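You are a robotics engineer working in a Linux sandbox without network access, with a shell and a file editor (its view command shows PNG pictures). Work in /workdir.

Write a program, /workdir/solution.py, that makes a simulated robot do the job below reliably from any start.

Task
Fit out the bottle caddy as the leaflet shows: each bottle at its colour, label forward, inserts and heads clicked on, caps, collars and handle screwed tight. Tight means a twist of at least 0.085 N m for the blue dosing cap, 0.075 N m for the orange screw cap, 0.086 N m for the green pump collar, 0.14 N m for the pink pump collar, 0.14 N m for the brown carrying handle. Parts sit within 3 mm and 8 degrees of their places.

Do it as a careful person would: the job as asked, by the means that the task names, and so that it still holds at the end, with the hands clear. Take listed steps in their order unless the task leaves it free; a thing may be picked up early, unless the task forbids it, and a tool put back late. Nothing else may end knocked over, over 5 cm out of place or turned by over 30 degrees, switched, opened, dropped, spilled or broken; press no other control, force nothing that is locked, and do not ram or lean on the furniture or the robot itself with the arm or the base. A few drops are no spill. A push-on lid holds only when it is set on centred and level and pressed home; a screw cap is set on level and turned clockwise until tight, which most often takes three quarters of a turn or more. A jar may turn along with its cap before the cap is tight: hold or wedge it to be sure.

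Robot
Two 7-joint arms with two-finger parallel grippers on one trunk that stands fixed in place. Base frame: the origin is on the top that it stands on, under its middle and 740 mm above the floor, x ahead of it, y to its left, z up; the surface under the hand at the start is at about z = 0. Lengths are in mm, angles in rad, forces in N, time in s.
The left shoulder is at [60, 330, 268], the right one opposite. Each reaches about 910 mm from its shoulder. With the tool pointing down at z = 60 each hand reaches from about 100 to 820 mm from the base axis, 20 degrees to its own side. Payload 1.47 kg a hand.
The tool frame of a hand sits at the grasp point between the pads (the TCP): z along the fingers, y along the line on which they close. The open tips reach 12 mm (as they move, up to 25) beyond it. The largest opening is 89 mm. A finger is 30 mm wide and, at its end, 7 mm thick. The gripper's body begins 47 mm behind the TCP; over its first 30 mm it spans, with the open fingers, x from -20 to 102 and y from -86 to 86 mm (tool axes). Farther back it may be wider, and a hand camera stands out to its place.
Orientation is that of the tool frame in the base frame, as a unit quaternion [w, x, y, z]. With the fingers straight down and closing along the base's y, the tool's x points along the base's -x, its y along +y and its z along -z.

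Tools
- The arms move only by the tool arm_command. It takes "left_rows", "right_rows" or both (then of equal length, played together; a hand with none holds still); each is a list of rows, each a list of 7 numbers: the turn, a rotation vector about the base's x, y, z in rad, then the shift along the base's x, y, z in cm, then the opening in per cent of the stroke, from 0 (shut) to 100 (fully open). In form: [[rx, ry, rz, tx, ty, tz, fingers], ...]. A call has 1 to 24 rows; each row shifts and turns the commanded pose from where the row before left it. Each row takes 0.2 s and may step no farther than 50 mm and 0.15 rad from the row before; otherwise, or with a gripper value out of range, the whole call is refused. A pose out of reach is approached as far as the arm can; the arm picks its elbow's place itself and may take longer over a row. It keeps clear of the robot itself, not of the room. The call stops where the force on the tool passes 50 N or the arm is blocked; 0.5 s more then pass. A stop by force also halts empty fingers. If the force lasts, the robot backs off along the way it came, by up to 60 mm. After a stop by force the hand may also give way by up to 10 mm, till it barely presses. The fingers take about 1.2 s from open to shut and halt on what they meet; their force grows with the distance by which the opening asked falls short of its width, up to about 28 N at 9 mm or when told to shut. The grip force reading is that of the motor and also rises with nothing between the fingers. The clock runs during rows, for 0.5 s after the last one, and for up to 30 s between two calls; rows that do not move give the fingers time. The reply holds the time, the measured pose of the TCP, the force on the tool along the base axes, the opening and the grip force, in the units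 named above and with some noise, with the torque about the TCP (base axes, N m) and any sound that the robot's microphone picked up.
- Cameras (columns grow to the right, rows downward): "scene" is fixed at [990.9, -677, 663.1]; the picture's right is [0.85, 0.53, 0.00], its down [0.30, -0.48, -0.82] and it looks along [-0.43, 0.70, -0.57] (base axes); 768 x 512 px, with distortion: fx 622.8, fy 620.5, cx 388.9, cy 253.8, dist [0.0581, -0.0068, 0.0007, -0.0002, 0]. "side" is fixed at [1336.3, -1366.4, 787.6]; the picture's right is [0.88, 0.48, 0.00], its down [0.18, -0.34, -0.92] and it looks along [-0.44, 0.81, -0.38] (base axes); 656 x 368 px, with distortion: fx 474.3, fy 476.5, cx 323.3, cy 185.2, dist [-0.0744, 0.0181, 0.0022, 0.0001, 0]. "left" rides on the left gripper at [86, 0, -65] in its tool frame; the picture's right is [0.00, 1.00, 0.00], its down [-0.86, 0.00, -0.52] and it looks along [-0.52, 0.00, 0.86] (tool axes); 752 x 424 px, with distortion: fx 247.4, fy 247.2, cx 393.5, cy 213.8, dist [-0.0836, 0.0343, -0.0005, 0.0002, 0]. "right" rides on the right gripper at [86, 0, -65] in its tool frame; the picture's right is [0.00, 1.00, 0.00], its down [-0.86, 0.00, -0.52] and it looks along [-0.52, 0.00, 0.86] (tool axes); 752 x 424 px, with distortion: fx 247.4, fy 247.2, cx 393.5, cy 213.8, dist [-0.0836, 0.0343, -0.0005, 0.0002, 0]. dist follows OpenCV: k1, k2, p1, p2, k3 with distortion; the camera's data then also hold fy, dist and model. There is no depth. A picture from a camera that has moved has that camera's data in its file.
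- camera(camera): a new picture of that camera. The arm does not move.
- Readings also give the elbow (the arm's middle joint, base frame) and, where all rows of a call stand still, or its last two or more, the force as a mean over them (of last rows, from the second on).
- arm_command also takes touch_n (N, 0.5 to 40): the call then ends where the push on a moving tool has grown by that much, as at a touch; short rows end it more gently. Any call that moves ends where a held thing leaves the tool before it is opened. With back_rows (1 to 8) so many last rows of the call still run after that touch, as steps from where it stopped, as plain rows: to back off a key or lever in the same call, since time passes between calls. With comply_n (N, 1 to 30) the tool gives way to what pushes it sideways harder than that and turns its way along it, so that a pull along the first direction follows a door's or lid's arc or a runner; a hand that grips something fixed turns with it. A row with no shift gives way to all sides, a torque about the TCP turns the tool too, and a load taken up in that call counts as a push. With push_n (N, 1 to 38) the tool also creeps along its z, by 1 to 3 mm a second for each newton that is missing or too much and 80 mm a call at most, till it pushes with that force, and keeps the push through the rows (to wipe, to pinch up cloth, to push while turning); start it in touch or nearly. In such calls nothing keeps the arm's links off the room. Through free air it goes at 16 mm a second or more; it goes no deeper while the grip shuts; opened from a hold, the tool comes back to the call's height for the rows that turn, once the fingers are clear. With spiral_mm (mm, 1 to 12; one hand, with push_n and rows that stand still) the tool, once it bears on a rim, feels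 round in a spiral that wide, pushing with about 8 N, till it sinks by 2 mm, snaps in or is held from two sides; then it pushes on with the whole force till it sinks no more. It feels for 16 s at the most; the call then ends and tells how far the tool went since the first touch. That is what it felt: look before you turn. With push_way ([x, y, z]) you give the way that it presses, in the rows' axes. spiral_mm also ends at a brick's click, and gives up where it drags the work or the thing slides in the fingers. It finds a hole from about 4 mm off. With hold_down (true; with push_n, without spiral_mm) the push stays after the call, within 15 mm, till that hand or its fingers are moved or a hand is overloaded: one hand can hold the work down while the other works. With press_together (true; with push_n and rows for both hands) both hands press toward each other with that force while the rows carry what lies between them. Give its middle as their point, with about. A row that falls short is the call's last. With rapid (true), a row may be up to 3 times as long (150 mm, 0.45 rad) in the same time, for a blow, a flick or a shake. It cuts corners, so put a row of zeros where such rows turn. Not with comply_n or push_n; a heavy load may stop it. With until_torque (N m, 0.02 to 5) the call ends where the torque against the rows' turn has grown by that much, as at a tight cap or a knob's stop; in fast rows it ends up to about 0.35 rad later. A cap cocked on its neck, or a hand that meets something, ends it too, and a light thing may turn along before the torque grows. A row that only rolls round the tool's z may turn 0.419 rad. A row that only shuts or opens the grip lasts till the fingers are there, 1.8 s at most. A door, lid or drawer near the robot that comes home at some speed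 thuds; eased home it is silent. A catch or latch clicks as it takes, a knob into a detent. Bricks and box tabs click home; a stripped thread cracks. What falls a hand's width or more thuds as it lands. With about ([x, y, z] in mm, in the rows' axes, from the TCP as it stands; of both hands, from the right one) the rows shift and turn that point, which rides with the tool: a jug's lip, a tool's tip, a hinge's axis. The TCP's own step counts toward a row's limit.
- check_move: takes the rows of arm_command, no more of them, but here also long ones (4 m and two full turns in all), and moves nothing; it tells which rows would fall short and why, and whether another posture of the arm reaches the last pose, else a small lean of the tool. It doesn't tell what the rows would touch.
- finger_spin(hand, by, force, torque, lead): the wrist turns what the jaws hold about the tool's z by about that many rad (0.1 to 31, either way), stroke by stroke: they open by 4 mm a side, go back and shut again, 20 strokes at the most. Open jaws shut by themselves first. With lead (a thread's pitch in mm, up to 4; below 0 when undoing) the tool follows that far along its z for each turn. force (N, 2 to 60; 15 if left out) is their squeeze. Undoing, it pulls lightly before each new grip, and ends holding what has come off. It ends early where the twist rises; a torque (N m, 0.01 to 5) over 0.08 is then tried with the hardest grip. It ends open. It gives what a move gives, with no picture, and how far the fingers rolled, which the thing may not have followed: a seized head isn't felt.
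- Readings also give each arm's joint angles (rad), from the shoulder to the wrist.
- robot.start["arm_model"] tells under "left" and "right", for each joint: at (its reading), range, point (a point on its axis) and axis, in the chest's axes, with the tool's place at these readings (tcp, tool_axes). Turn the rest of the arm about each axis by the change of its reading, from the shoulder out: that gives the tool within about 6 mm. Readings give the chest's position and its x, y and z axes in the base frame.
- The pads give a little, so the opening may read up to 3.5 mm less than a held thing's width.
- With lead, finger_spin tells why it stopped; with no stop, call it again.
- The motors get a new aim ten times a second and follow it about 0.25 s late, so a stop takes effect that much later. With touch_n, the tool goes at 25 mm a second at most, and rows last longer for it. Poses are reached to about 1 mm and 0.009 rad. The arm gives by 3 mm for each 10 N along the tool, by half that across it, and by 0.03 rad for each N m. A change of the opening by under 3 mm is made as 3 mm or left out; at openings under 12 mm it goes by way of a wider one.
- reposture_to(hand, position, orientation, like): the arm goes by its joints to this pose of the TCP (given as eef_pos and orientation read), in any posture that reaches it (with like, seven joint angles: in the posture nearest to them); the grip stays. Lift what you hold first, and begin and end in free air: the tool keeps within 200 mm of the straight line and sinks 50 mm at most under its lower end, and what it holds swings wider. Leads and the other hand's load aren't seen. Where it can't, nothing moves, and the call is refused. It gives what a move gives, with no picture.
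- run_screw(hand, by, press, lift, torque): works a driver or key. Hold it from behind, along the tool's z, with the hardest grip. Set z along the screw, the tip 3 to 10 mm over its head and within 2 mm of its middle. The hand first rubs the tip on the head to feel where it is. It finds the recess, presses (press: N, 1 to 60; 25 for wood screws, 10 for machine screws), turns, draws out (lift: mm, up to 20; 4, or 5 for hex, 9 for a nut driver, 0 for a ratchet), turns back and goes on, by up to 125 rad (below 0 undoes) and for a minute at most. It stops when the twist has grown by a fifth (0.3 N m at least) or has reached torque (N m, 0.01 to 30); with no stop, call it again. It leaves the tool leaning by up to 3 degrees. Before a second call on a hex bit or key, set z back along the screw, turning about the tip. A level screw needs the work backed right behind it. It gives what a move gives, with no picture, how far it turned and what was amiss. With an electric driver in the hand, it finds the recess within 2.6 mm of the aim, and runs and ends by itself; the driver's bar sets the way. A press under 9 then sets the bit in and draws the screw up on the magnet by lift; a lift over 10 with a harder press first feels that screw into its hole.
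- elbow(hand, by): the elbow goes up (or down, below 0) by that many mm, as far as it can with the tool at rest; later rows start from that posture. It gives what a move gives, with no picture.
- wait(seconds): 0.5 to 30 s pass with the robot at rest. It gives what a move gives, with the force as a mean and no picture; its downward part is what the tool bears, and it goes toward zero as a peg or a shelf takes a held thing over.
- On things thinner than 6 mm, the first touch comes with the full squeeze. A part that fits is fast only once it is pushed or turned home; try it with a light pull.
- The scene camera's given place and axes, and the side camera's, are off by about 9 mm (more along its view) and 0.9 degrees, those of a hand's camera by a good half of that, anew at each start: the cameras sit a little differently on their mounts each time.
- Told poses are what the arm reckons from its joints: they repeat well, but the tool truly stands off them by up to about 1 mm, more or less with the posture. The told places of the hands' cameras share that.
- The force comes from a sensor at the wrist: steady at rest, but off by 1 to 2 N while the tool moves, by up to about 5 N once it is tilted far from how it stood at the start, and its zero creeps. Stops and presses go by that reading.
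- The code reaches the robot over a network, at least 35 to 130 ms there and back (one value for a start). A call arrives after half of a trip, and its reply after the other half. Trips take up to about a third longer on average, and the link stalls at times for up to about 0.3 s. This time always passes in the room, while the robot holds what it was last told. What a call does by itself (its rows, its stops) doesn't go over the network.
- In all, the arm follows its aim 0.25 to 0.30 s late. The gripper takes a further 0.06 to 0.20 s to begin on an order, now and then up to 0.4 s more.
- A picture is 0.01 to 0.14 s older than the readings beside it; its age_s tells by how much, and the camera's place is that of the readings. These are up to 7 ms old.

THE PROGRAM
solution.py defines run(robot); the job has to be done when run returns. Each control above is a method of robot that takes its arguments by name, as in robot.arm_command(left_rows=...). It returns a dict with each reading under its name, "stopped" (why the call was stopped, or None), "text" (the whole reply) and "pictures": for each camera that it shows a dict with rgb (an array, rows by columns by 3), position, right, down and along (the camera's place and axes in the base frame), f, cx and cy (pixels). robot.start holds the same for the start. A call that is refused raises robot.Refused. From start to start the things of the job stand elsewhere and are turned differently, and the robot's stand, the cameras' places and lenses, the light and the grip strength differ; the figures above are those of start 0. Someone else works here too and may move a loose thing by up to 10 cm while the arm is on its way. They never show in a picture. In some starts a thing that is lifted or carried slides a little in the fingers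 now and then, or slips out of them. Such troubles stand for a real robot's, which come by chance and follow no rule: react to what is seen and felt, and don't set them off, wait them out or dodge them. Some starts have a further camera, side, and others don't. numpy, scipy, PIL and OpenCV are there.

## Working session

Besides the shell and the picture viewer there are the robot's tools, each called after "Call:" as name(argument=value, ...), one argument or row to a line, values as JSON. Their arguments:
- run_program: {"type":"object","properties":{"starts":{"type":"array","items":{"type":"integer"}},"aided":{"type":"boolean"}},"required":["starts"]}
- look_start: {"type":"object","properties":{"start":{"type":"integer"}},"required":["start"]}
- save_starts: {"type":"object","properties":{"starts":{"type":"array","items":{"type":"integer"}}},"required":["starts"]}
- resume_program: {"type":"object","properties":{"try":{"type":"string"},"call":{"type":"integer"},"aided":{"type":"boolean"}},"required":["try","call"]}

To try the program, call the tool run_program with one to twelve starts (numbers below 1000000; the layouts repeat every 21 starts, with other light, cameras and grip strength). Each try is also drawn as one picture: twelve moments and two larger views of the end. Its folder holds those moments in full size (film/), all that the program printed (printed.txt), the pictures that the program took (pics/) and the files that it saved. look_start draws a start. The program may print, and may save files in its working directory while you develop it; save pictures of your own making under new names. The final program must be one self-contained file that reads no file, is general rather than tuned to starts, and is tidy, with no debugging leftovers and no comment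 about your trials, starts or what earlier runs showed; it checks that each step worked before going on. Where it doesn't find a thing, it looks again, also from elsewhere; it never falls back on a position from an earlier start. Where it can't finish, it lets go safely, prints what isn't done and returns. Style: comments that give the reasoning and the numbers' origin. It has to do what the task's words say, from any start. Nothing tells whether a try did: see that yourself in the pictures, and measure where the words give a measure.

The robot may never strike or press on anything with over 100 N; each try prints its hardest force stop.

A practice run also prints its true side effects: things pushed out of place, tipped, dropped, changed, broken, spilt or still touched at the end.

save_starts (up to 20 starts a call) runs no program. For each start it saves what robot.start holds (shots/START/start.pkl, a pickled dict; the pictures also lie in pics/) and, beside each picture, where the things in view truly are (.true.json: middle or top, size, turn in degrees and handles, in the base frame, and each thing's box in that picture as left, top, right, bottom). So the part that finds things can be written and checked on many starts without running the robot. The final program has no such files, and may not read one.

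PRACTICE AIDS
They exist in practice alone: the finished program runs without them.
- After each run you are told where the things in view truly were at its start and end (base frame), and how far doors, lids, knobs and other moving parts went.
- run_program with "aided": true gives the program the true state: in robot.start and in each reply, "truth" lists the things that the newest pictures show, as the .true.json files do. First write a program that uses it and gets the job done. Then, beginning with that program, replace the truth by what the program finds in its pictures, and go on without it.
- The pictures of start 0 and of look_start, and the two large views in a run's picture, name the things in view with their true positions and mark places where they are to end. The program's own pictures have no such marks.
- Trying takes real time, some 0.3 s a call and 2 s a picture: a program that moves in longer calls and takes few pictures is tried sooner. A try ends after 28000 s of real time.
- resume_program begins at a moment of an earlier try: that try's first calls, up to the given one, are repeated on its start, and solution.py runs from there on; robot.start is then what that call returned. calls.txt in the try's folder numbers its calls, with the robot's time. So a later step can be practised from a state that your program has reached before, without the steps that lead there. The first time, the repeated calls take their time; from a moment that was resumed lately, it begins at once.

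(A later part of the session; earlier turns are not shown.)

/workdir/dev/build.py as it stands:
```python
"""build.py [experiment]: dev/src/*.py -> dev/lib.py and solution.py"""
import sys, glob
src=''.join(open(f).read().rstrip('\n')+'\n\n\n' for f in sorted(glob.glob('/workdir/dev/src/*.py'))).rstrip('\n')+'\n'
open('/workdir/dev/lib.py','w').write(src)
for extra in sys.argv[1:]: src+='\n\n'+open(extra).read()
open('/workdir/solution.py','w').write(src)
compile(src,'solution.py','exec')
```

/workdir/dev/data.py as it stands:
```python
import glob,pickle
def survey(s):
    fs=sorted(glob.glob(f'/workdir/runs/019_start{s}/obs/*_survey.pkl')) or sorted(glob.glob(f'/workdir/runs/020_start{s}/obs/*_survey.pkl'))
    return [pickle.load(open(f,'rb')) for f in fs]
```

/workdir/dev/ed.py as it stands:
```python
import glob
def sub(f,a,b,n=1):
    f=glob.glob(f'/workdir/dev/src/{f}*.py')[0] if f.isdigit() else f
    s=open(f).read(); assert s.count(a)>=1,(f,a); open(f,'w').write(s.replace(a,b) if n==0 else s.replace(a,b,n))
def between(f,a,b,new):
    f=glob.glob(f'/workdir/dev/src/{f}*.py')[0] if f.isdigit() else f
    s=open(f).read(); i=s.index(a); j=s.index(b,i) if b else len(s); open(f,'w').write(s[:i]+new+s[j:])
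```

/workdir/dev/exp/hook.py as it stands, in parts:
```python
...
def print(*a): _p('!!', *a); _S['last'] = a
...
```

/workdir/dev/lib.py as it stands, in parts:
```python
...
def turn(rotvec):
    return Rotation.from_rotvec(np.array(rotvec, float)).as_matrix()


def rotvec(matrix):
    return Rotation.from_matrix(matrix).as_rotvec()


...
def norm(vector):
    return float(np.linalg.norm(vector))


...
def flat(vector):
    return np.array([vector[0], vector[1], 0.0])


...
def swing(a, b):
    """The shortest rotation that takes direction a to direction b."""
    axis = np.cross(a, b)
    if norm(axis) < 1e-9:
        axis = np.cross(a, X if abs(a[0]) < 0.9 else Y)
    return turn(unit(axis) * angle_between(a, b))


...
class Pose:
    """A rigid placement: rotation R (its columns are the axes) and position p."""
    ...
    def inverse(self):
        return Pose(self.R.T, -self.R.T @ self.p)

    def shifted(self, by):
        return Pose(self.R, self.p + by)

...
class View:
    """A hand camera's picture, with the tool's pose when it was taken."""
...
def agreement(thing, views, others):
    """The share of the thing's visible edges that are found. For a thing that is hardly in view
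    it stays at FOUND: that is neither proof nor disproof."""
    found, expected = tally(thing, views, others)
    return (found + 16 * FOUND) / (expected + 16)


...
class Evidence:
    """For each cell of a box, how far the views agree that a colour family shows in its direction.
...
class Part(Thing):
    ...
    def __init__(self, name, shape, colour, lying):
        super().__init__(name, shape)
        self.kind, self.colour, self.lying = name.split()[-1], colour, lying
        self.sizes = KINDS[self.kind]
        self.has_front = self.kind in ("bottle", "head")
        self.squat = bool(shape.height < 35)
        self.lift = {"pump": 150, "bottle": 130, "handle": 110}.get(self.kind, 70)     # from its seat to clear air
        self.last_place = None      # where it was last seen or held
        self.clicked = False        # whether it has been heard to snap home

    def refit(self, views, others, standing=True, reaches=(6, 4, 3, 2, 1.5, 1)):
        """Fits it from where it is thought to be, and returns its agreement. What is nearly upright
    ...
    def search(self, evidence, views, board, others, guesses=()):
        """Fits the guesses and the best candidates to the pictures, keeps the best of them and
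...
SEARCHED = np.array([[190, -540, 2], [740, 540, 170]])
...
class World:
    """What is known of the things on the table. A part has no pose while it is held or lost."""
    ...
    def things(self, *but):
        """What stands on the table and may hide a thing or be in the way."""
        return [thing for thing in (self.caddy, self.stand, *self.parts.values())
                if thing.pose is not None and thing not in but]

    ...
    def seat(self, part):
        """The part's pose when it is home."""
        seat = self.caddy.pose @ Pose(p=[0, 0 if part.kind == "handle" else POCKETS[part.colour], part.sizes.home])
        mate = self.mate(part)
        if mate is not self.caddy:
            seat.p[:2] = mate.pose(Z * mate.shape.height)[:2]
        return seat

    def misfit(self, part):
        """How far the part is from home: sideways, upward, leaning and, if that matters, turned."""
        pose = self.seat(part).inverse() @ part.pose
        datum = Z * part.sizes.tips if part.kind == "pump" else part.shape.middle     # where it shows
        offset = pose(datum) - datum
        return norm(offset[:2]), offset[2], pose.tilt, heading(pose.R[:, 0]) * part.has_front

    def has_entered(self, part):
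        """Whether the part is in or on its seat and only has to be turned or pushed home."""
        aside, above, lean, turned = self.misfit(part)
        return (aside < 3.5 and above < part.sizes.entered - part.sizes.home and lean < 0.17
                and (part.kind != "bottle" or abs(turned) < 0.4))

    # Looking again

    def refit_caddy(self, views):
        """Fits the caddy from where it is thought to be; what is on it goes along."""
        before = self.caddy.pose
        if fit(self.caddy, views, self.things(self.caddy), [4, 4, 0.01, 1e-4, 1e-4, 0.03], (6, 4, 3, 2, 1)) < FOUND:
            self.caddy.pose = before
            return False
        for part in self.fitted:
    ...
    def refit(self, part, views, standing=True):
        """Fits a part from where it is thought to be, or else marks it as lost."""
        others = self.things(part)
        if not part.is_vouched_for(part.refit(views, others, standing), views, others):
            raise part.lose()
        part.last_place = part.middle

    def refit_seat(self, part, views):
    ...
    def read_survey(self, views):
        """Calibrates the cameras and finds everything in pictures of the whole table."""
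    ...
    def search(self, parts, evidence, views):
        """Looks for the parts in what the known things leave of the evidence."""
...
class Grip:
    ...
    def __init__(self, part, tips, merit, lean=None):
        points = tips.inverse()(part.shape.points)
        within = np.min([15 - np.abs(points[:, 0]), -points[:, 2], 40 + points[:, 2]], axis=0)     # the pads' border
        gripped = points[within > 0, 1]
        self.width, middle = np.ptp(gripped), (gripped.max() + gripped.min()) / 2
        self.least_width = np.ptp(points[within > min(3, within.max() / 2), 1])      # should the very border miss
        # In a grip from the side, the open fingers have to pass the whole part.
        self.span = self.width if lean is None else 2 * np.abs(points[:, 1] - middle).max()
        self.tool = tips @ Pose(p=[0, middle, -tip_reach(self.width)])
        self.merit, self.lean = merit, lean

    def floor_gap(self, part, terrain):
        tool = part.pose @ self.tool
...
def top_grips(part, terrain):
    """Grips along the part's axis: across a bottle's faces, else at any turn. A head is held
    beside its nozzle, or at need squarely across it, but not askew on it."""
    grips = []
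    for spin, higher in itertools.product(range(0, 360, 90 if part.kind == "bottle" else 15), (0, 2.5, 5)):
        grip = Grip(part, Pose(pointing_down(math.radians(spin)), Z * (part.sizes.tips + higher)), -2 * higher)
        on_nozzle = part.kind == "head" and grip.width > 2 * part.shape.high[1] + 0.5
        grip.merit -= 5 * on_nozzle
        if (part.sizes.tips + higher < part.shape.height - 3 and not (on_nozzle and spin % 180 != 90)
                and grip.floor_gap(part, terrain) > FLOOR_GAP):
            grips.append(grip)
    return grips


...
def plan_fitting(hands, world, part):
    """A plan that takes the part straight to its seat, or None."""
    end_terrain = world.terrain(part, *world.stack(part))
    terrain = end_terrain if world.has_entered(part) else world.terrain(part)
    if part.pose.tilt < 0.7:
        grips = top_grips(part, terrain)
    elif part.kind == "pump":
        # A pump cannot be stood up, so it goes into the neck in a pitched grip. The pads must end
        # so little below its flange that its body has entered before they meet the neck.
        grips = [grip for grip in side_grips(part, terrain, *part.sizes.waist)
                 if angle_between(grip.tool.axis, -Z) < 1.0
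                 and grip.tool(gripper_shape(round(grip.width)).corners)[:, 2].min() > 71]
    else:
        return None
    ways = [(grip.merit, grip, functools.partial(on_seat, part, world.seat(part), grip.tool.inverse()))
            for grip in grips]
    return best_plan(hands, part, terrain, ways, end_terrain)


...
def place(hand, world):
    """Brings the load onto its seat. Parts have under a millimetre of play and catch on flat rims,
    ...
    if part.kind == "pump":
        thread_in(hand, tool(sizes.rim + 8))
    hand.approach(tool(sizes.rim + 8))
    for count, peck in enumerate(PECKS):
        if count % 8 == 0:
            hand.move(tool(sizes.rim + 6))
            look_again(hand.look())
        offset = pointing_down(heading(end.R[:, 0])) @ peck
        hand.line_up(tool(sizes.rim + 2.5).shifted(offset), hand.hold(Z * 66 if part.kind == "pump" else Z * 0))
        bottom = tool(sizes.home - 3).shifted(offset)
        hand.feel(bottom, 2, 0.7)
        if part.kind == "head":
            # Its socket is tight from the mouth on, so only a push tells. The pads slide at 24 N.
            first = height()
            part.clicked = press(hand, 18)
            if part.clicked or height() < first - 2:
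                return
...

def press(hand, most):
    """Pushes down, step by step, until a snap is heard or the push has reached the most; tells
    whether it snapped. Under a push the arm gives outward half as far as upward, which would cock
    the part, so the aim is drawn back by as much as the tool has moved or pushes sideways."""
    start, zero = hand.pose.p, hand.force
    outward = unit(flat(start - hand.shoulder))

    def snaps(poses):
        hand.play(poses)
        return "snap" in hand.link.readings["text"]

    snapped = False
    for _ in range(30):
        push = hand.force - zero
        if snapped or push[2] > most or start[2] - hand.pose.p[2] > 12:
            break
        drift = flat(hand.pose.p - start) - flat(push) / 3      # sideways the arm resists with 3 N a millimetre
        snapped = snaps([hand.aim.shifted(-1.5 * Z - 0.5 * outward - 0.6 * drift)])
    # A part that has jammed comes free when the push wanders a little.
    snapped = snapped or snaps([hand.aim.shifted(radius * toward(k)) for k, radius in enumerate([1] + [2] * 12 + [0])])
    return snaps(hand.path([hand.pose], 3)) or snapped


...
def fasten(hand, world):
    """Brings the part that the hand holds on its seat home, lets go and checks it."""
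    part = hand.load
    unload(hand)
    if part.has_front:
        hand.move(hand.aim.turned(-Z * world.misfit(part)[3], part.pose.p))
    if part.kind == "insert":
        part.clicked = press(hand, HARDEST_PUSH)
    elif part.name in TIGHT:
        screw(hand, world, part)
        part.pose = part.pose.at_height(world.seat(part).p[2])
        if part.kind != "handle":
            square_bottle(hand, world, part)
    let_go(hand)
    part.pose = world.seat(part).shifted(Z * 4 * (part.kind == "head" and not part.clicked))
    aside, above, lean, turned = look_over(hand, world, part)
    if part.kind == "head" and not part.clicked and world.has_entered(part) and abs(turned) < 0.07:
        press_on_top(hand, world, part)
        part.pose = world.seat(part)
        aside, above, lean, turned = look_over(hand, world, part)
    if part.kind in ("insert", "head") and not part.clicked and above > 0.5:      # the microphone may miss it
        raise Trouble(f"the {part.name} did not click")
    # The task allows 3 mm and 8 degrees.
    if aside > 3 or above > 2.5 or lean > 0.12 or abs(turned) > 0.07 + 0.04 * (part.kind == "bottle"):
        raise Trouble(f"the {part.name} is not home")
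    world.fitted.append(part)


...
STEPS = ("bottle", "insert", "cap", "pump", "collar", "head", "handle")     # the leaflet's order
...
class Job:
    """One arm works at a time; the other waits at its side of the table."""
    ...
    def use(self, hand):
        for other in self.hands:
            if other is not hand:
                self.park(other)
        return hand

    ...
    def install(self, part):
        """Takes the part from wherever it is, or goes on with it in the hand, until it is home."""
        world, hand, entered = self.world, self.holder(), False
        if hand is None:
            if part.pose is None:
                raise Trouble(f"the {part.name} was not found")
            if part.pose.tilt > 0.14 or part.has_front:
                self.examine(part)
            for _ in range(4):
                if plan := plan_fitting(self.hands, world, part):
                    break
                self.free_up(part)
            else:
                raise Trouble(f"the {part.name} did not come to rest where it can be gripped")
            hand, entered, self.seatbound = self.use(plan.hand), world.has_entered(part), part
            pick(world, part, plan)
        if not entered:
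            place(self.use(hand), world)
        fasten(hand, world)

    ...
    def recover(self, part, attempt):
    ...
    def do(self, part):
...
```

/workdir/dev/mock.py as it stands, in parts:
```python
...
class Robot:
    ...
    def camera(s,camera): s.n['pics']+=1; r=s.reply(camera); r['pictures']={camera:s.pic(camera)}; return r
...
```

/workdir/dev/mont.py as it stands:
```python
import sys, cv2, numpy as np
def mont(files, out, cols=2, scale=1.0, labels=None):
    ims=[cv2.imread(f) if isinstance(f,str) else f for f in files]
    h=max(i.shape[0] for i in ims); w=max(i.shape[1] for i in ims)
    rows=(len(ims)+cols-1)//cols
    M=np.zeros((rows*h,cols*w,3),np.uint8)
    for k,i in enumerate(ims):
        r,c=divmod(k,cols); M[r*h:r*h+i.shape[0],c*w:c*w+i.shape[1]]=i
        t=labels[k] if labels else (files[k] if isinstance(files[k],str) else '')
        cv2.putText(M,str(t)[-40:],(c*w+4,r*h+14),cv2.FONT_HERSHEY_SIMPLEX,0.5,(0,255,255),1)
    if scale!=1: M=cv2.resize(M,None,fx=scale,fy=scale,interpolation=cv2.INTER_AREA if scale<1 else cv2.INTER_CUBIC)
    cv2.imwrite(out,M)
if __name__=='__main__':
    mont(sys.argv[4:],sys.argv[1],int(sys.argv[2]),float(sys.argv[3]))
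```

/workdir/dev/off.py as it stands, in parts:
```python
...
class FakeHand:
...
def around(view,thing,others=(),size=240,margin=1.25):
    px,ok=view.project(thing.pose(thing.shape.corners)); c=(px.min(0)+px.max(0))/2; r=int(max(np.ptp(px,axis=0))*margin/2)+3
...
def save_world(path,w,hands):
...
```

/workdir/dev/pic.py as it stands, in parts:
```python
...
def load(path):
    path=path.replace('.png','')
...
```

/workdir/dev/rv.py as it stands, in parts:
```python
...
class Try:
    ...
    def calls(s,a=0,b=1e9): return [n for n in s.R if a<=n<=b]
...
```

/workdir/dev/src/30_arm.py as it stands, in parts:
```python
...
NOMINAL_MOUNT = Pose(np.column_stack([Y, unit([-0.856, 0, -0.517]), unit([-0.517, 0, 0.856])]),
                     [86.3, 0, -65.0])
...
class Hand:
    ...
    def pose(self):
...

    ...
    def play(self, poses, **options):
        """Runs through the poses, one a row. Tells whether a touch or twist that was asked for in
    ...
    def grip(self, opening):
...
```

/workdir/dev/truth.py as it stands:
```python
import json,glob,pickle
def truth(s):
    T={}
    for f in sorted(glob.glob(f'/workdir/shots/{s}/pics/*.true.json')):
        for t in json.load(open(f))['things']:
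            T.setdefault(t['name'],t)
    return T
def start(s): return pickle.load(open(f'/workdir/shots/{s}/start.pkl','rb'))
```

View /tmp/b.png

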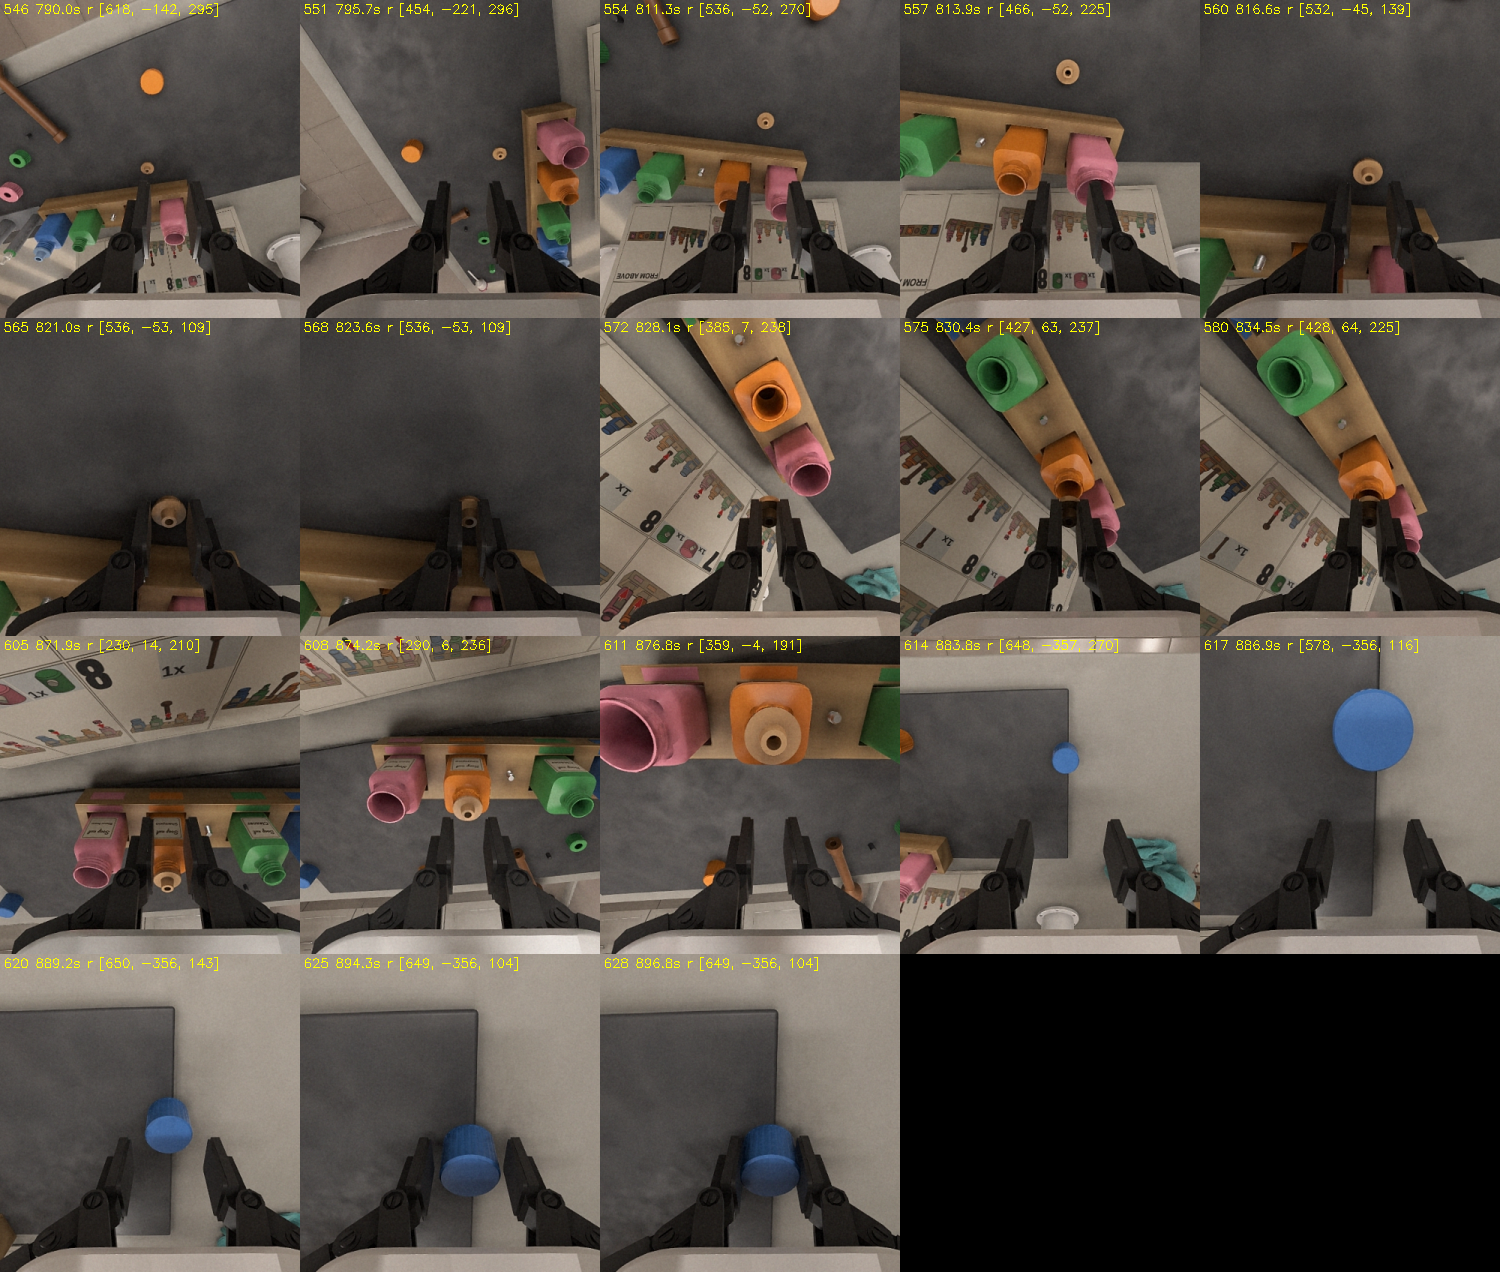

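View /tmp/a.png

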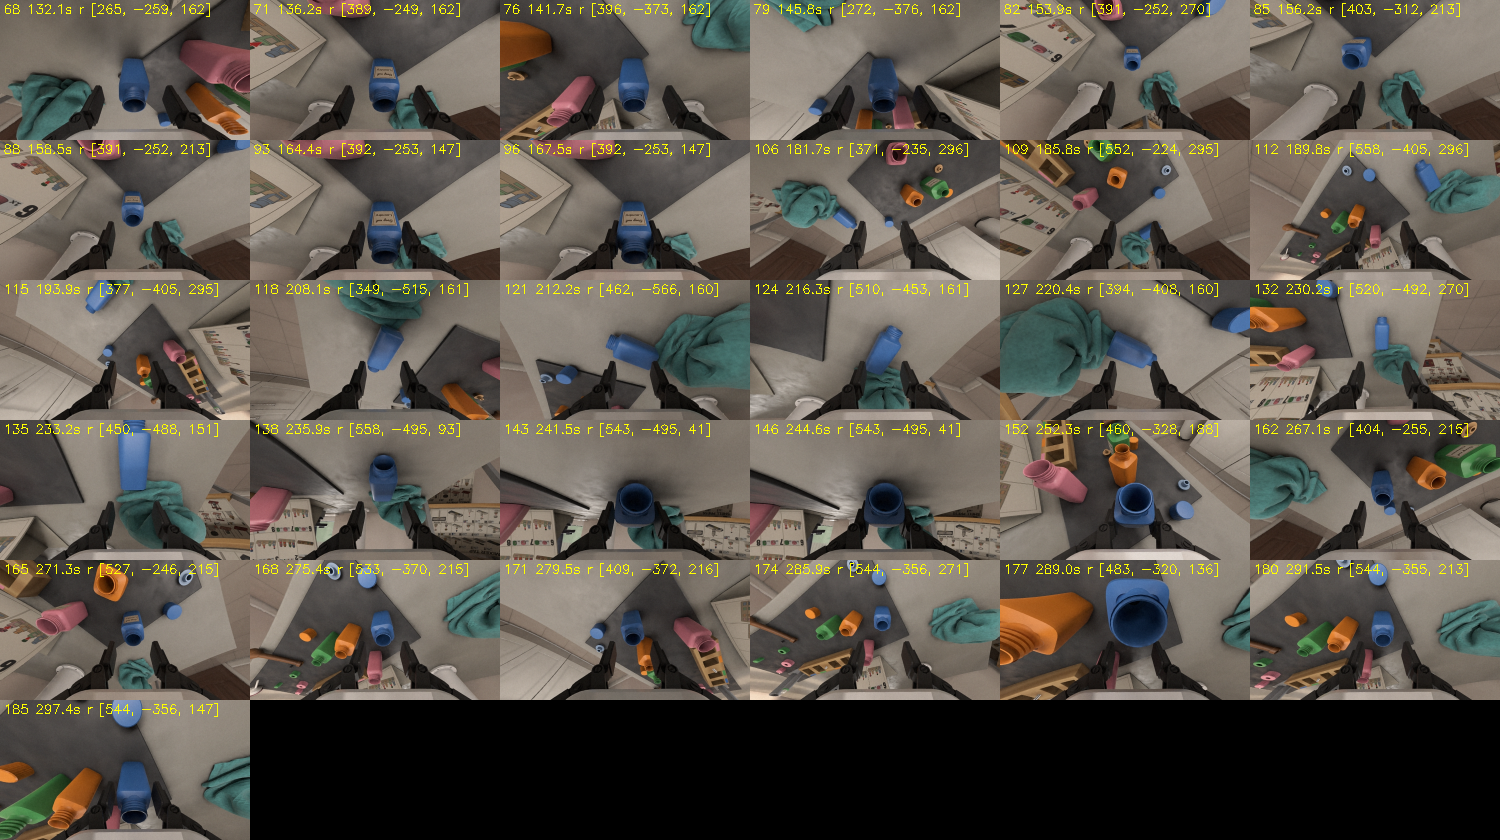

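```bash
cd /workdir/dev; cat > plain.py <<'EOF'
"""replay of a plain run from its pictures"""
from off import *
import json
class Plain:
    def __init__(s,run):
        s.dir=glob.glob('/workdir/runs/'+run+'*')[0]; s.hands={n:FakeHand(n) for n in('left','right')}
        pics=iter(sorted((f for f in glob.glob(s.dir+'/pics/*.png') if not f.split('/')[-1].startswith('000')),key=lambda f:int(f.split('/')[-1].split('_')[0])))
        s.F={int(l.split()[0]):next(pics) for l in open(s.dir+'/calls.txt') if l.split()[3]=='camera'}
    def view(s,n,opening=88.7):
        f=s.F[n]; h=s.hands[f[:-4].split('_')[-1]]; h.opening=opening
        p=json.load(open(f[:-3]+'json')); p['rgb']=np.ascontiguousarray(cv2.imread(f)[...,::-1])
        axes=np.column_stack([p['right'],p['down'],p['along']])
        v=View(p,h,Pose(turn(rotvec(axes)),p['position'])@NOMINAL_MOUNT.inverse()); v.n=n; return v
    def views(s,a,b,opening=88.7): return [s.view(n,opening) for n in s.F if a<=n<=b]
    def world(s):
        path='/workdir/dev/cache/plain_'+s.dir.split('/')[-1]+'.pkl'; w=World()
        if not glob.glob(path):
            w.read_survey([s.view(n) for n in list(s.F)[:16]]); save_world(path,w,s.hands)
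        P,_,m=pickle.load(open(path,'rb'))
        for t in (w.board,w.caddy,w.stand,w.leaflet,*w.parts.values()): t.pose=P[t.name]
        for n,h in s.hands.items(): h.mount,h.balance=m[n]
        return w
def fit_up_to(w,kinds):
    for k in kinds:
        for p in w.parts.values():
            if p.kind==k: p.pose=w.seat(p); w.fitted.append(p)
def sheet(ims,cols=5,path='/tmp/a.png'):
    ims=list(ims); ims+=[ims[0]*0]*(-len(ims)%cols); cv2.imwrite(path,np.vstack([np.hstack(ims[i:i+cols]) for i in range(0,len(ims),cols)]))
EOF
cat > /tmp/t.py <<'EOF'
import sys; sys.path.insert(0,'/workdir/dev')
from plain import *
t=Plain('036_start111'); w=t.world(); fit_up_to(w,STEPS[:5]); p=w.parts['pink head']
print(p.pose.p)
def mf(): a=w.misfit(p); return 'aside %.1f above %.1f lean %.1f turn %.1f entered %s'%(a[0],a[1],np.degrees(a[2]),np.degrees(a[3]),w.has_entered(p))
V=t.views(905,911,48); p.pose=w.seat(p).shifted(4*Z); w.refit_seat(p,V); w.refit(p,V,standing=False); print(mf(), agreement(p,V,w.things(p)))
ims=[around(v,p,size=300) for v in V]
V=t.views(926,935,48); m=p.middle; box=m+np.outer([-1,1],[1,1,1])*(p.shape.radius+40)
w.search([p],Evidence(V,*np.maximum(box,SEARCHED[0])),V); print(mf(),agreement(p,V,w.things(p)))
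ims+=[around(v,p,size=300) for v in V]
sheet(ims,4)
EOF
time python /tmp/t.py; sed -n 870,912p ../runs/036_start111/calls.txt | awk '{printf "%s@%s%s ", $1,$2,($4=="camera"?"c":"")}'
```

```text
[482.17 230.39   7.4 ]
aside 3.0 above 3.4 lean 19.0 turn 1.7 entered False 0.7096360708448461
aside 3.0 above 3.1 lean 21.4 turn 2.5 entered False 0.7171634884814242
870@1233.5 871@1234.3 872@1234.3c 873@1235.6 874@1236.7 875@1237.6 876@1238.4 877@1238.4c 878@1240.7 879@1242.3 880@1243.9 881@1245.5 882@1247.0 883@1247.8 884@1248.7 885@1249.5 886@1250.3 887@1251.1 888@1252.0 889@1252.8 890@1253.6 891@1254.4 892@1255.2 893@1256.0 894@1256.9 895@1257.7 896@1261.1 897@1262.7 898@1263.5 899@1264.3 900@1265.6 901@1266.8 902@1267.6 903@1270.7 904@1271.5 905@1271.5c 906@1273.0 907@1273.8 908@1273.9c 909@1275.3 910@1276.1 911@1276.2c 912@1280.6 
real	1m11.821s
user	1m10.091s
sys	0m0.691s
```

View /tmp/a.png

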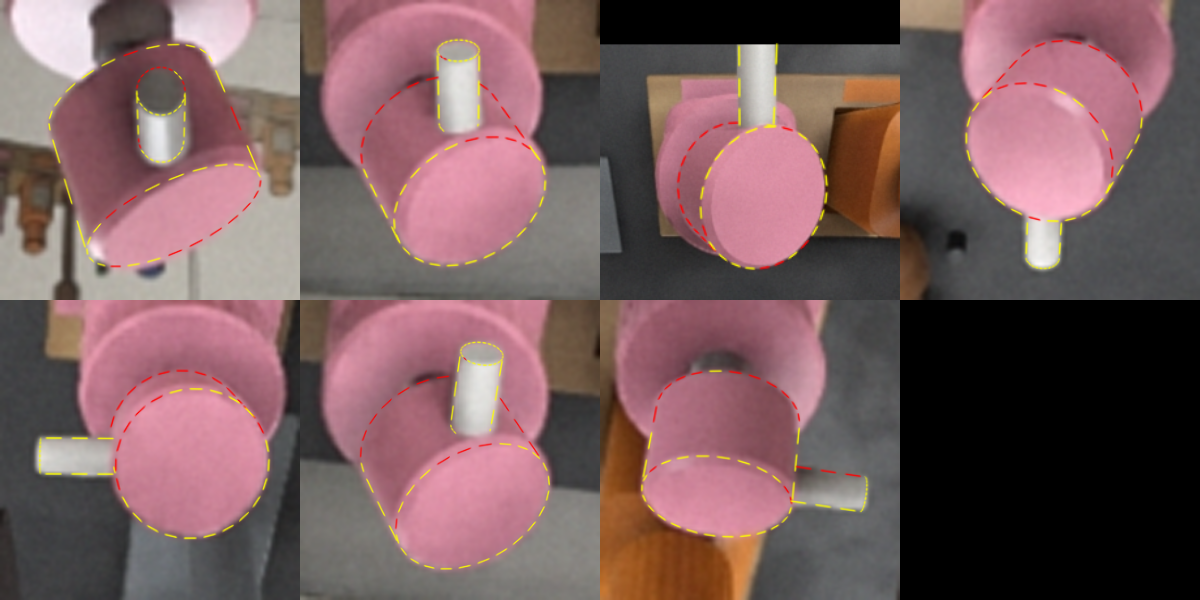

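```bash
cd /workdir; for d in runs/03[345]_start*; do echo -n "$(basename $d): "; awk '/^## /{h=($0~/head/)} h&&/^## /{printf " | %s ", $4} h&&/best_plan/{printf "w%s ", $(NF-4)} h&&/^>  .* press/{printf "P "} h&&/snap/{printf "snap "} h&&/look_over/{printf "[%s %s l%s t%s] ", $9,$10,$12,$14} h&&/^!!/{printf "!! "}' $d/log.txt; echo; done
```

```text
033_start10:  | pink w26 P snap [-0.3 lean lturn terr[1.0]  | green w16 P [3.8 lean lturn terr[1.2] P snap [-1.3 lean lturn terr[0.9] 
033_start14:  | pink w26 P snap [0.6 lean lturn terr[1.3]  | green w16 P snap [-0.2 lean lturn terr[0.9] 
033_start15:  | pink w26 P snap [0.3 lean lturn terr[1.0]  | green !! w16 P [4.4 lean lturn terr[1.0] P snap [-0.5 lean lturn terr[1.1] 
033_start16:  | pink w26 P snap [-0.7 lean lturn terr[0.9] 
033_start17:  | pink w26 P snap [-0.1 lean lturn terr[0.6]  | green w1442s w19 w19 w16 P [3.8 lean lturn terr[0.1] P snap [-0.1 lean lturn terr[0.2] 
033_start19:  | pink w26 P snap [0.2 lean lturn terr[-0.4]  | green w16 P [4.1 lean lturn terr[0.6] P snap [-0.6 lean lturn terr[0.3] !! w16 [-1.0 lean lturn terr[0.3] !! w16 [-1.6 lean lturn terr[0.1] 
033_start20:  | green w16 P snap [1.1 lean lturn terr[-0.1] 
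033_start24:  | pink w26 P snap [0.6 lean lturn terr[1.0]  | green w16 P snap [-0.1 lean lturn terr[0.1] 
033_start33:  | green w16 P [4.6 lean lturn terr[1.5] !! w16 [3.9 lean lturn terr[-1.5] P snap [-1.4 lean lturn terr[-1.8]  | pink w38 w26 P snap [-0.2 lean lturn terr[1.0] 
033_start34:  | pink w26 P snap [0.2 lean lturn terr[1.3]  | green w16 P snap [-0.5 lean lturn terr[0.4] 
034_start16:  | pink w26 P snap [0.2 lean lturn terr[0.1]  | green w16 P snap [-0.2 lean lturn terr[-0.1] 
034_start20:  | pink w26 P snap [-0.4 lean lturn terr[0.5]  | green w16 P snap [1.1 lean lturn terr[0.4] 
034_start34:  | pink w26 P snap [0.4 lean lturn terr[0.2]  | green w16 P snap [0.1 lean lturn terr[0.1] 
034_start43:  | pink w26 P snap [0.6 lean lturn terr[0.3]  | green w16 P [3.7 lean lturn terr[0.1] P snap [-0.8 lean lturn terr[0.1] 
034_start44:  | pink w26 P snap [-0.4 lean lturn terr[-0.4]  | green w16 P [4.1 lean lturn terr[-0.7] !! w16 [3.4 lean lturn terr[-0.2] P snap [-1.3 lean lturn terr[-0.4] 
034_start45:  | pink w26 !! w26 P snap [-0.4 lean lturn terr[0.0]  | green w16 P [3.7 lean lturn terr[-0.5] P snap [-1.1 lean lturn terr[-0.7] 
034_start46:  | pink w26 P snap [0.1 lean lturn terr[1.0]  | green w16 P [3.6 lean lturn terr[0.3] P snap [-0.8 lean lturn terr[0.0] 
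034_start47:  | pink w26 P snap [-1.1 lean lturn terr[0.1]  | green w16 P [3.9 lean lturn terr[1.2] P snap [-0.6 lean lturn terr[0.6] 
034_start49:  | pink w26 P snap [-0.2 lean lturn terr[0.2]  | green w1333s w17 w17 w16 P snap [-0.8 lean lturn terr[-0.7] 
034_start54:  | green w16 P [4.5 lean lturn terr[1.2] P snap [-0.5 lean lturn terr[0.9]  | pink w38 w26 P snap [-0.5 lean lturn terr[1.2] 
035_start63:  | pink w26 P snap [1.0 lean lturn terr[1.3]  | green !! w16 P [4.4 lean lturn terr[0.4] P snap [-0.0 lean lturn terr[0.7] 
035_start69:  | pink w38 P snap [-0.7 lean lturn terr[0.7]  | green w16 P snap [1.2 lean lturn terr[1.3] 
035_start71:  | pink w38 P snap [0.4 lean lturn terr[-1.2]  | green w16 P snap [0.2 lean lturn terr[-0.2] 
035_start72:  | pink w26 P snap [0.1 lean lturn terr[1.1]  | green w16 P snap [0.0 lean lturn terr[1.2] 
035_start73:  | pink w26 P snap [0.1 lean lturn terr[0.5]  | green w16 P snap [0.0 lean lturn terr[0.6] 
035_start74:  | pink w26 P snap [1.2 lean lturn terr[-0.4]  | green w16 P snap [0.6 lean lturn terr[-0.8] 
035_start77:  | pink w26 P snap [0.5 lean lturn terr[-0.6]  | green w16 P snap [0.5 lean lturn terr[-0.6] 
035_start78:  | pink w26 P snap [-0.7 lean lturn terr[0.3]  | green w16 P snap [-0.8 lean lturn terr[-0.5] 
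035_start80:  | pink w26 P snap [0.1 lean lturn terr[0.2]  | green w1391s w17 w1451s w16 w19 w16 P snap [0.4 lean lturn terr[-0.4] 
035_start81:  | pink w26 P snap [0.6 lean lturn terr[0.1]  | green w16 P snap [0.8 lean lturn terr[-0.2] !! w16 [0.2 lean lturn terr[1.2] 
```

```bash
cd /workdir; sed -n 93,107p runs/036_start113/calls.txt | tr '\n' ';'; echo; grep -h '^!!' runs/03[345]_start*/log.txt | sed -E 's/^!! [0-9]+ [0-9]+s //' | sed -E 's/(blue|green|orange|pink|brown) //g' | cut -c1-90 | sort | uniq -c | sort -rn; grep -H 'slipped' runs/03[2345]_start*/log.txt | cut -c1-120; python dev/sheet.py 036_start107 1120 1300 6 250
```

```text
93 164.4 s camera;94 166.5 s arm_command;95 167.4 s arm_command;96 167.5 s camera;97 168.7 s arm_command;98 169.6 s arm_command;99 171.4 s reposture_to;100 173.4 s arm_command;101 174.2 s arm_command;102 175.9 s arm_command;103 177.2 s arm_command;104 180.7 s arm_command;105 181.6 s arm_command;106 181.7 s camera;107 184.8 s arm_command;
     27 The caddy is fitted out.
      7 bottle: the right arm has no safe posture for a move
      5 bottle: the bottle was not found
      4 GIVEUP the bottle could not be fitted
      3 pump: the pump does not enter its seat
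      3 head: the head is not where it was
      3 head: the head is not home
      3 collar: the collar is not where it was
      2 pump: the pump is not where it was
      2 insert: the insert is not where it was
      2 head: the head did not click
      2 bottle: the bottle does not enter its seat
      1 insert: the cap is not where it was
      1 handle: the right arm has no safe posture for a move
      1 handle: the handle has slipped
      1 handle: the fingers have lost the handle
      1 collar: the fingers closed to 0 mm on the collar
      1 cap: the cap is not where it was
      1 bottle: the bottle is not where it was
      1 Not done: bottle, cap, insert.
      1 Not done: bottle, cap, collar, pump, head, insert.
      1 Not done: bottle, bottle, cap, collar, pump, head, insert.
      1 GIVEUP the pump could not be fitted
runs/032_start15/log.txt:!! 806 1068s pink pump: the pink pump has slipped out of the fingers
runs/032_start15/log.txt:!! 928 1245s pink pump: the pink pump has slipped out of the fingers
runs/035_start80/log.txt:!! 1213 1653s brown handle: the brown handle has slipped
24
```

Call:
save_starts(
  starts=[111],
)

```text
shots/111: start.pkl, pics/000_scene.true.json, pics/000_right.true.json, pics/000_left.true.json, pics/000_side.true.json
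```

```bash
cd /workdir/dev; cat > /tmp/e.py <<'EOF'
import sys; sys.path.insert(0,'/workdir/dev')
from ed import sub, between
sub('26','''        self.last_place = None      # where''','''        self.entry = Z * 66 * (self.kind == "pump")     # what meets the seat first: its foot, or a pump's body
        self.last_place = None      # where''')
between('40','    def has_entered','    # Looking again','''    def has_entered(self, part):
        """Whether the part is in or on its seat and only has to be set straight and turned or pushed home.
        A head can jam on its stem while it leans far, and lifting it would take the bottle along."""
        _, above, lean, turned = self.misfit(part)
        aside = norm(flat(part.pose(part.entry) - self.seat(part).p))
        return (aside < 3.5 and above < part.sizes.entered - part.sizes.home
                and lean < (0.6 if part.kind == "head" else 0.17) and (part.kind != "bottle" or abs(turned) < 0.4))

''')
sub('45','''        self.merit, self.lean = merit, lean
''','''        self.merit, self.lean = merit, lean
        self.on_nozzle = part.kind == "head" and self.width > 2 * part.shape.high[1] + 0.5
''')
sub('45','''        on_nozzle = part.kind == "head" and grip.width > 2 * part.shape.high[1] + 0.5
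        grip.merit -= 5 * on_nozzle
        if (part.sizes.tips + higher < part.shape.height - 3 and not (on_nozzle and spin % 180 != 90)''','''        grip.merit -= 5 * grip.on_nozzle
        if (part.sizes.tips + higher < part.shape.height - 3 and not (grip.on_nozzle and spin % 180 != 90)''')
sub('45','''        grips = top_grips(part, terrain)
    elif''','''        # Held across its nozzle, a head would pivot about it under the push.
        grips = [grip for grip in top_grips(part, terrain) if not grip.on_nozzle]
    elif''')
sub('50','hand.hold(Z * 66 if part.kind == "pump" else Z * 0))','hand.hold(part.entry))')
sub('50','''def press(hand, most):''','''def straighten(hand):
    """Sets a part upright that has been gripped anew on its seat, about the point where it meets it."""
    pose = hand.pose @ hand.hold
    lean = rotvec(swing(pose.axis, Z))
    hand.play([hand.aim.turned(share * lean, pose(hand.load.entry)) for share in np.linspace(0, 1, 13)[1:]])


def press(hand, most):''')
sub('50','''    if part.kind == "head" and not part.clicked and world.has_entered(part) and abs(turned) < 0.07:''','''    if part.kind == "head" and not part.clicked and world.has_entered(part) and lean < 0.17 and abs(turned) < 0.07:''')
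sub('60','''        if not entered:
            place(self.use(hand), world)''','''        if entered:
            straighten(hand)
        else:
            place(self.use(hand), world)''')
EOF
python /tmp/e.py; cat > exp/resume111.py <<'EOF'
def run(robot):
    first = pickle.load(open('/workdir/shots/111/start.pkl', 'rb'))
    robot.start.update({k: v for k, v in first.items() if k not in robot.start})
    robot.start['pictures'] = {h: robot.camera(camera=h)['pictures'][h] for h in ('left', 'right')}
    job = _S['job'] = Job(robot); w = job.world
    P, m = pickle.load(open('/workdir/dev/cache/state111.pkl', 'rb'))
    for t in (w.board, w.caddy, w.stand, w.leaflet, *w.parts.values()): t.pose = Pose(*P[t.name])
    w.fitted = [p for k in STEPS[:5] for p in w.parts.values() if p.kind == k]
    for p in w.parts.values(): p.last_place = p.middle
    for h in job.hands: h.mount, h.balance = Pose(*m[h.name][0]), m[h.name][1]; h.asked = h.opening; h.parked = h.name == 'right'
    try:
        job.recover(w.parts['pink head'], 0)
        job.do(w.parts['pink head']); job.do(w.parts['green head'])
    except Exception: print(traceback.format_exc())
EOF
python build.py exp/hook.py exp/resume111.py; cat > /tmp/t.py <<'EOF'
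import sys; sys.path.insert(0,'/workdir/dev')
from plain import *
t=Plain('036_start111'); w=t.world(); fit_up_to(w,STEPS[:5]); p=w.parts['pink head']
V=t.views(905,911,48); p.pose=w.seat(p).shifted(4*Z); w.refit_seat(p,V); w.refit(p,V,standing=False); print(w.misfit(p),w.has_entered(p),p.pose.p-w.seat(p).p)
pickle.dump(({x.name:(x.pose.R,x.pose.p) for x in (w.board,w.caddy,w.stand,w.leaflet,*w.parts.values())},{n:((h.mount.R,h.mount.p),h.balance) for n,h in t.hands.items()}),open('/workdir/dev/cache/state111.pkl','wb'))
EOF
python /tmp/t.py; cat mockall.sh; nproc; time bash mockall.sh 2>&1 | tail -30
```

```text
(2.9978669617554097, np.float64(3.4107086505580213), 0.33123648527314703, 0.029486846388326778) True [1.8  0.12 3.88]
cd /workdir/dev; python build.py
timeout 570 python mock.py 0 1 2 3 4 5 6 7 8 9 > /tmp/m1.txt 2>&1 &
timeout 570 python mock.py 10 11 12 13 14 15 16 17 19 20 > /tmp/m2.txt 2>&1; wait
cat /tmp/m1.txt /tmp/m2.txt | sed 's/ w[0-9]* room/ r/g; s/ tool/ /g; s/brown handle/H/g; s/pink pump/P/g; s/blue bottle/B/g; s/blue insert/I/g; s/np.float64//g' | cut -c1-330
2
0 t1562 cpu44 19 250 1189 j1 0.21 j7 2.75  B t90 r 35>55 r20; I t29 r 15>32 r20; P t84 l 27>57 r20; H t82 l 27>55 r20
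1 t1531 cpu45 19 256 1203 j1 0.27 j7 2.74  P t84 l 0>0 r20; P t84 r 49>35 r20; H t90 l 0>0 r14; H t90 l 35>55 r20
2 t1484 cpu39 8 236 1108 j1 0.24 j7 2.86  P t83 l 0>0 r10; P t83 r 55>28 r20; H t85 r 49>36 r14
3 t1620 cpu51 17 270 1254 j1 0.21 j7 2.75  B t90 l 15>15 r14; B t90 r 35>55 r20; I t39 r 15>42 r20; P t83 l 27>56 r10; H t91 l 0>0 r14; H t91 l 35>56 r20
4 t1446 cpu36 15 232 1107 j1 0.24 j7 2.75  B t91 r 35>56 r20; P t85 l 49>36 r11
5 t1468 cpu36 15 240 1127 j1 0.28 j7 2.74  P t83 l 55>28 r18; green collar t27 l 15>42 r20; H t88 l 55>33 r4
6 t1414 cpu34 15 226 1075 j1 0.22 j7 2.75  P t84 l 27>57 r20; H t83 l 42>41 r15
7 t1533 cpu38 24 250 1193 j1 0.21 j7 2.74  I t25 r 15>28 r20; P t83 l 27>56 r20; green head t92 l 35>33 r20; H t84 r 55>29 r20
8 t1504 cpu38 18 246 1166 j1 0.19 j7 2.80  P t84 l 27>57 r20; H t91 l 15>15 r20; H t91 l 35>56 r20
9 t1483 cpu43 15 246 1156 j1 0.16 j7 2.74  P t83 l 0>0 r20; P t83 r 27>56 r20; H t88 l 0>0 r20; H t88 l 35>53 r20
10 t1580 cpu44 23 260 1231 j1 0.22 j7 2.76  B t91 r 30>30 r20; B t91 r 55>36 r20; I t41 r 15>50 r20; P t84 l 35>49 r20; H t85 r 35>50 r12
11 t1420 cpu40 10 232 1090 j1 0.20 j7 2.75  P t84 l 0>0 r19; P t84 l 55>29 r18
12 t1498 cpu38 17 250 1171 j1 0.20 j7 2.75  I t69 l 0>39 r20; P t84 l 27>57 r20; pink head t90 l 15>39 r20; H t88 r 42>46 r14
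13 t1680 cpu54 23 280 1314 j1 0.17 j7 2.74  orange bottle t90 r 0>0 r20; orange bottle t90 r 35>55 r20; I t25 r 15>28 r20; P t91 l 0>0 r20; P t91 r 55>36 r20; H t91 l 15>15 r20; H t91 l 35>56 r20
14 t1649 cpu48 21 274 1282 j1 0.21 j7 2.77  I t30 r 15>33 r20; P t83 l 27>56 r20; green collar t24 l 15>33 r20; pink head t26 l 26>0 r20; H t88 r 0>0 r15; H t88 r 55>33 r20
15 t1624 cpu50 25 270 1279 j1 0.23 j7 2.73  B t90 r 55>35 r20; I t35 r 0>11 r10; P t83 l 15>15 r10; P t83 r 55>28 r20; H t84 l 27>57 r17
16 t1439 cpu38 15 236 1113 j1 0.26 j7 2.75  P t84 l 49>35 r6; H t88 l 0>0 r20; H t88 l 35>53 r20
17 t1616 cpu45 21 270 1267 j1 0.25 j7 2.75  B t91 r 55>36 r20; I t26 r 15>29 r20; P t83 l 27>56 r20; green head t90 l 0>0 r20; green head t90 l 27>39 r20; H t91 l 35>56 r14
19 t1548 cpu48 23 256 1208 j1 0.18 j7 2.81  B t91 r 15>15 r20; B t91 r 42>49 r20; P t84 l 27>57 r18; H t91 l 0>0 r14; H t91 l 35>56 r20
20 t1620 cpu53 21 270 1270 j1 0.21 j7 2.82  B t90 r 30>30 r20; B t90 r 55>35 r20; I t35 l 15>38 r20; P t85 l 35>50 r15; H t91 l 0>0 r20; H t91 l 35>56 r20
real	7m41.764s
user	13m41.057s
sys	0m11.173s
```

```bash
cd /workdir/dev; cat mock.py | head -70; timeout 200 python mock.py 111 2>&1 | tail -5
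```

```text
"""kinematic mock: checks planning and motion logic without perception"""
from off import *
import resource, traceback
class Refused(Exception): pass
class Robot:
    Refused=Refused
    def __init__(s,n):
        s.start=pickle.load(open(f'/workdir/shots/{n}/start.pkl','rb')); s.r={k:v for k,v in s.start.items() if k not in('pictures','arm_model')}
        s.K={h:Kinematics(s.start,h) for h in('left','right')}; s.P={}; s.J={}; s.t=0; s.width=0; s.turned=0; s.n=dict(repost=0,pics=0,calls=0); s.low={}; s.j1=9; s.j7=0
        for h in s.K:
            w,x,y,z=s.r[h+'_orientation']; s.P[h]=Pose(Rotation.from_quat([x,y,z,w]).as_matrix(),s.r[h+'_eef_pos']); s.J[h]=np.array(s.r[h+'_joint angles'])
            s.start['pictures'][h]=s.pic(h)
    def pic(s,h):
        c=s.P[h]@NOMINAL_MOUNT; p=dict(s.start['pictures'][h]); p.update(position=c.p,right=c.R[:,0],down=c.R[:,1],along=c.R[:,2]); return p
    def reply(s,h,stopped=None,text=''):
        x,y,z,w=Rotation.from_matrix(s.P[h].R).as_quat(); s.n['calls']+=1
        s.r.update({h+'_orientation':[w,x,y,z],h+'_eef_pos':s.P[h].p,h+'_joint angles':s.J[h],'stopped':stopped,'text':text,'time':s.t}); return dict(s.r)
    def camera(s,camera): s.n['pics']+=1; r=s.reply(camera); r['pictures']={camera:s.pic(camera)}; return r
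    def ik(s,h,P,J):
        J=s.K[h].solve(P,J,-9)
        assert J is not None,('unreachable',P.p); return J
    def reposture_to(s,hand,position,orientation,like):
        w,x,y,z=orientation; s.P[hand]=Pose(Rotation.from_quat([x,y,z,w]).as_matrix(),position); s.J[hand]=s.ik(hand,s.P[hand],np.array(like)-[.1,0,-.1,0,0,0,0]); s.n['repost']+=1; s.t+=2; return s.reply(hand)
    def arm_command(s,left_rows=None,right_rows=None,touch_n=None,until_torque=None,push_n=None,comply_n=None):
        h='left' if left_rows else 'right'; hand=[x for x in job.hands if x.name==h][0]; W=job.world; s.t+=0.6
        assert 0<len(left_rows or right_rows)<=24
        for row in left_rows or right_rows:
            assert norm(row[:3])<=0.15 and norm(row[3:6])<=5 and 0<=row[6]<=100,row
            s.P[h]=s.P[h].turned(row[:3]).shifted(np.array(row[3:6])*10); s.J[h]=s.ik(h,s.P[h],s.J[h]); s.t+=max(0.2,norm(row[3:6])*0.4*bool(touch_n))
            s.r[h+'_opening']=max(row[6]*STROKE/100,s.width if row[6]==0 else 0); P=s.P[h]
            if W.leaflet.pose is not None:
                s.j1=min(s.j1,s.J[h][0]); s.j7=max(s.j7,abs(s.J[h][6]))
                if norm(row[:6])>1e-6:
                    pts=P(gripper_points(round(s.r[h+'_opening']))); 
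                    for th in [*W.things(),W.leaflet]:
                        if norm(th.middle-P.p)<th.shape.radius+200 and th is not s.cur and not (s.cur and th in W.stack(s.cur)):
                            d=th.distance(pts).min()
                            if d<3: s.low[(s.cur and s.cur.name,th.name)]=min(d,s.low.get((s.cur and s.cur.name,th.name),9))
            if until_torque:
                s.turned-=row[2]; tw=max(0,s.turned-(50 if s.cur.kind=='handle' else 12))*0.3; old=s.r[h+'_torque'][2]
                if tw-old>until_torque: s.r[h+'_torque']=[0,0,tw]; return s.reply(h,'as was asked')
            if touch_n and touch_n<5:
                L=hand.load
                if L is None: return s.reply(h,'as was asked')
                pose=P@hand.hold
                if norm(flat(pose.p-W.seat(L).p))<6 and pose.p[2]<W.seat(L).p[2]+{'insert':1.5,'cap':4,'collar':6,'head':1.5,'handle':9}.get(L.kind,0): s.turned=0; return s.reply(h,'as was asked')
                if P(hand.cloud())[:,2].min()<8: return s.reply(h,'as was asked')
        s.r[h+'_torque']=[0,0,max(0,s.turned-(50 if s.cur.kind=='handle' else 12))*0.3 if until_torque else 0]
        return s.reply(h,text='snap' if push_n else '')
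    cur=None
lib.fit=lambda *a,**k:0.6
lib.agreement=lambda *a:0.6
lib.Part.find_front=lambda *a,**k:False
lib.press=lambda *a:True
lib.as_seen=lambda t,*a:t.shape
lib.Part.colour_share=lambda *a:1
lib.Evidence=lambda *a:None
lib.World.search=lambda *a:None
lib.World.review=lambda *a:None
opick=lib.pick
def pick2(world,part,plan):
    rb.width=plan.grip.width; rb.cur=part; tool=part.pose@plan.grip.tool
    if V or part.pose.tilt>0.14: notes.append('%s t%.0f %s tool%.0f>%.0f w%.0f room%.0f'%(part.name,np.degrees(part.pose.tilt),plan.hand.name[0],np.degrees(angle_between(tool.axis,-Z)),np.degrees(angle_between(plan.end.axis,-Z)),plan.grip.width,room(world.terrain(part),tool,plan.opening)))
    opick(world,part,plan)
lib.pick=pick2
def run_one(n,edit=None):
    global job,rb,notes
    notes=[]; rb=Robot(n); job=lib.Job(rb); t=time.time()
    def read(self,views):
        P=pickle.load(open(f'/workdir/dev/cache/w{n}.pkl','rb'))[0]
FAIL FileNotFoundError(2, 'No such file or directory')
111 t77 cpu1 5 16 63 j1 9.00 j7 0.00  
```

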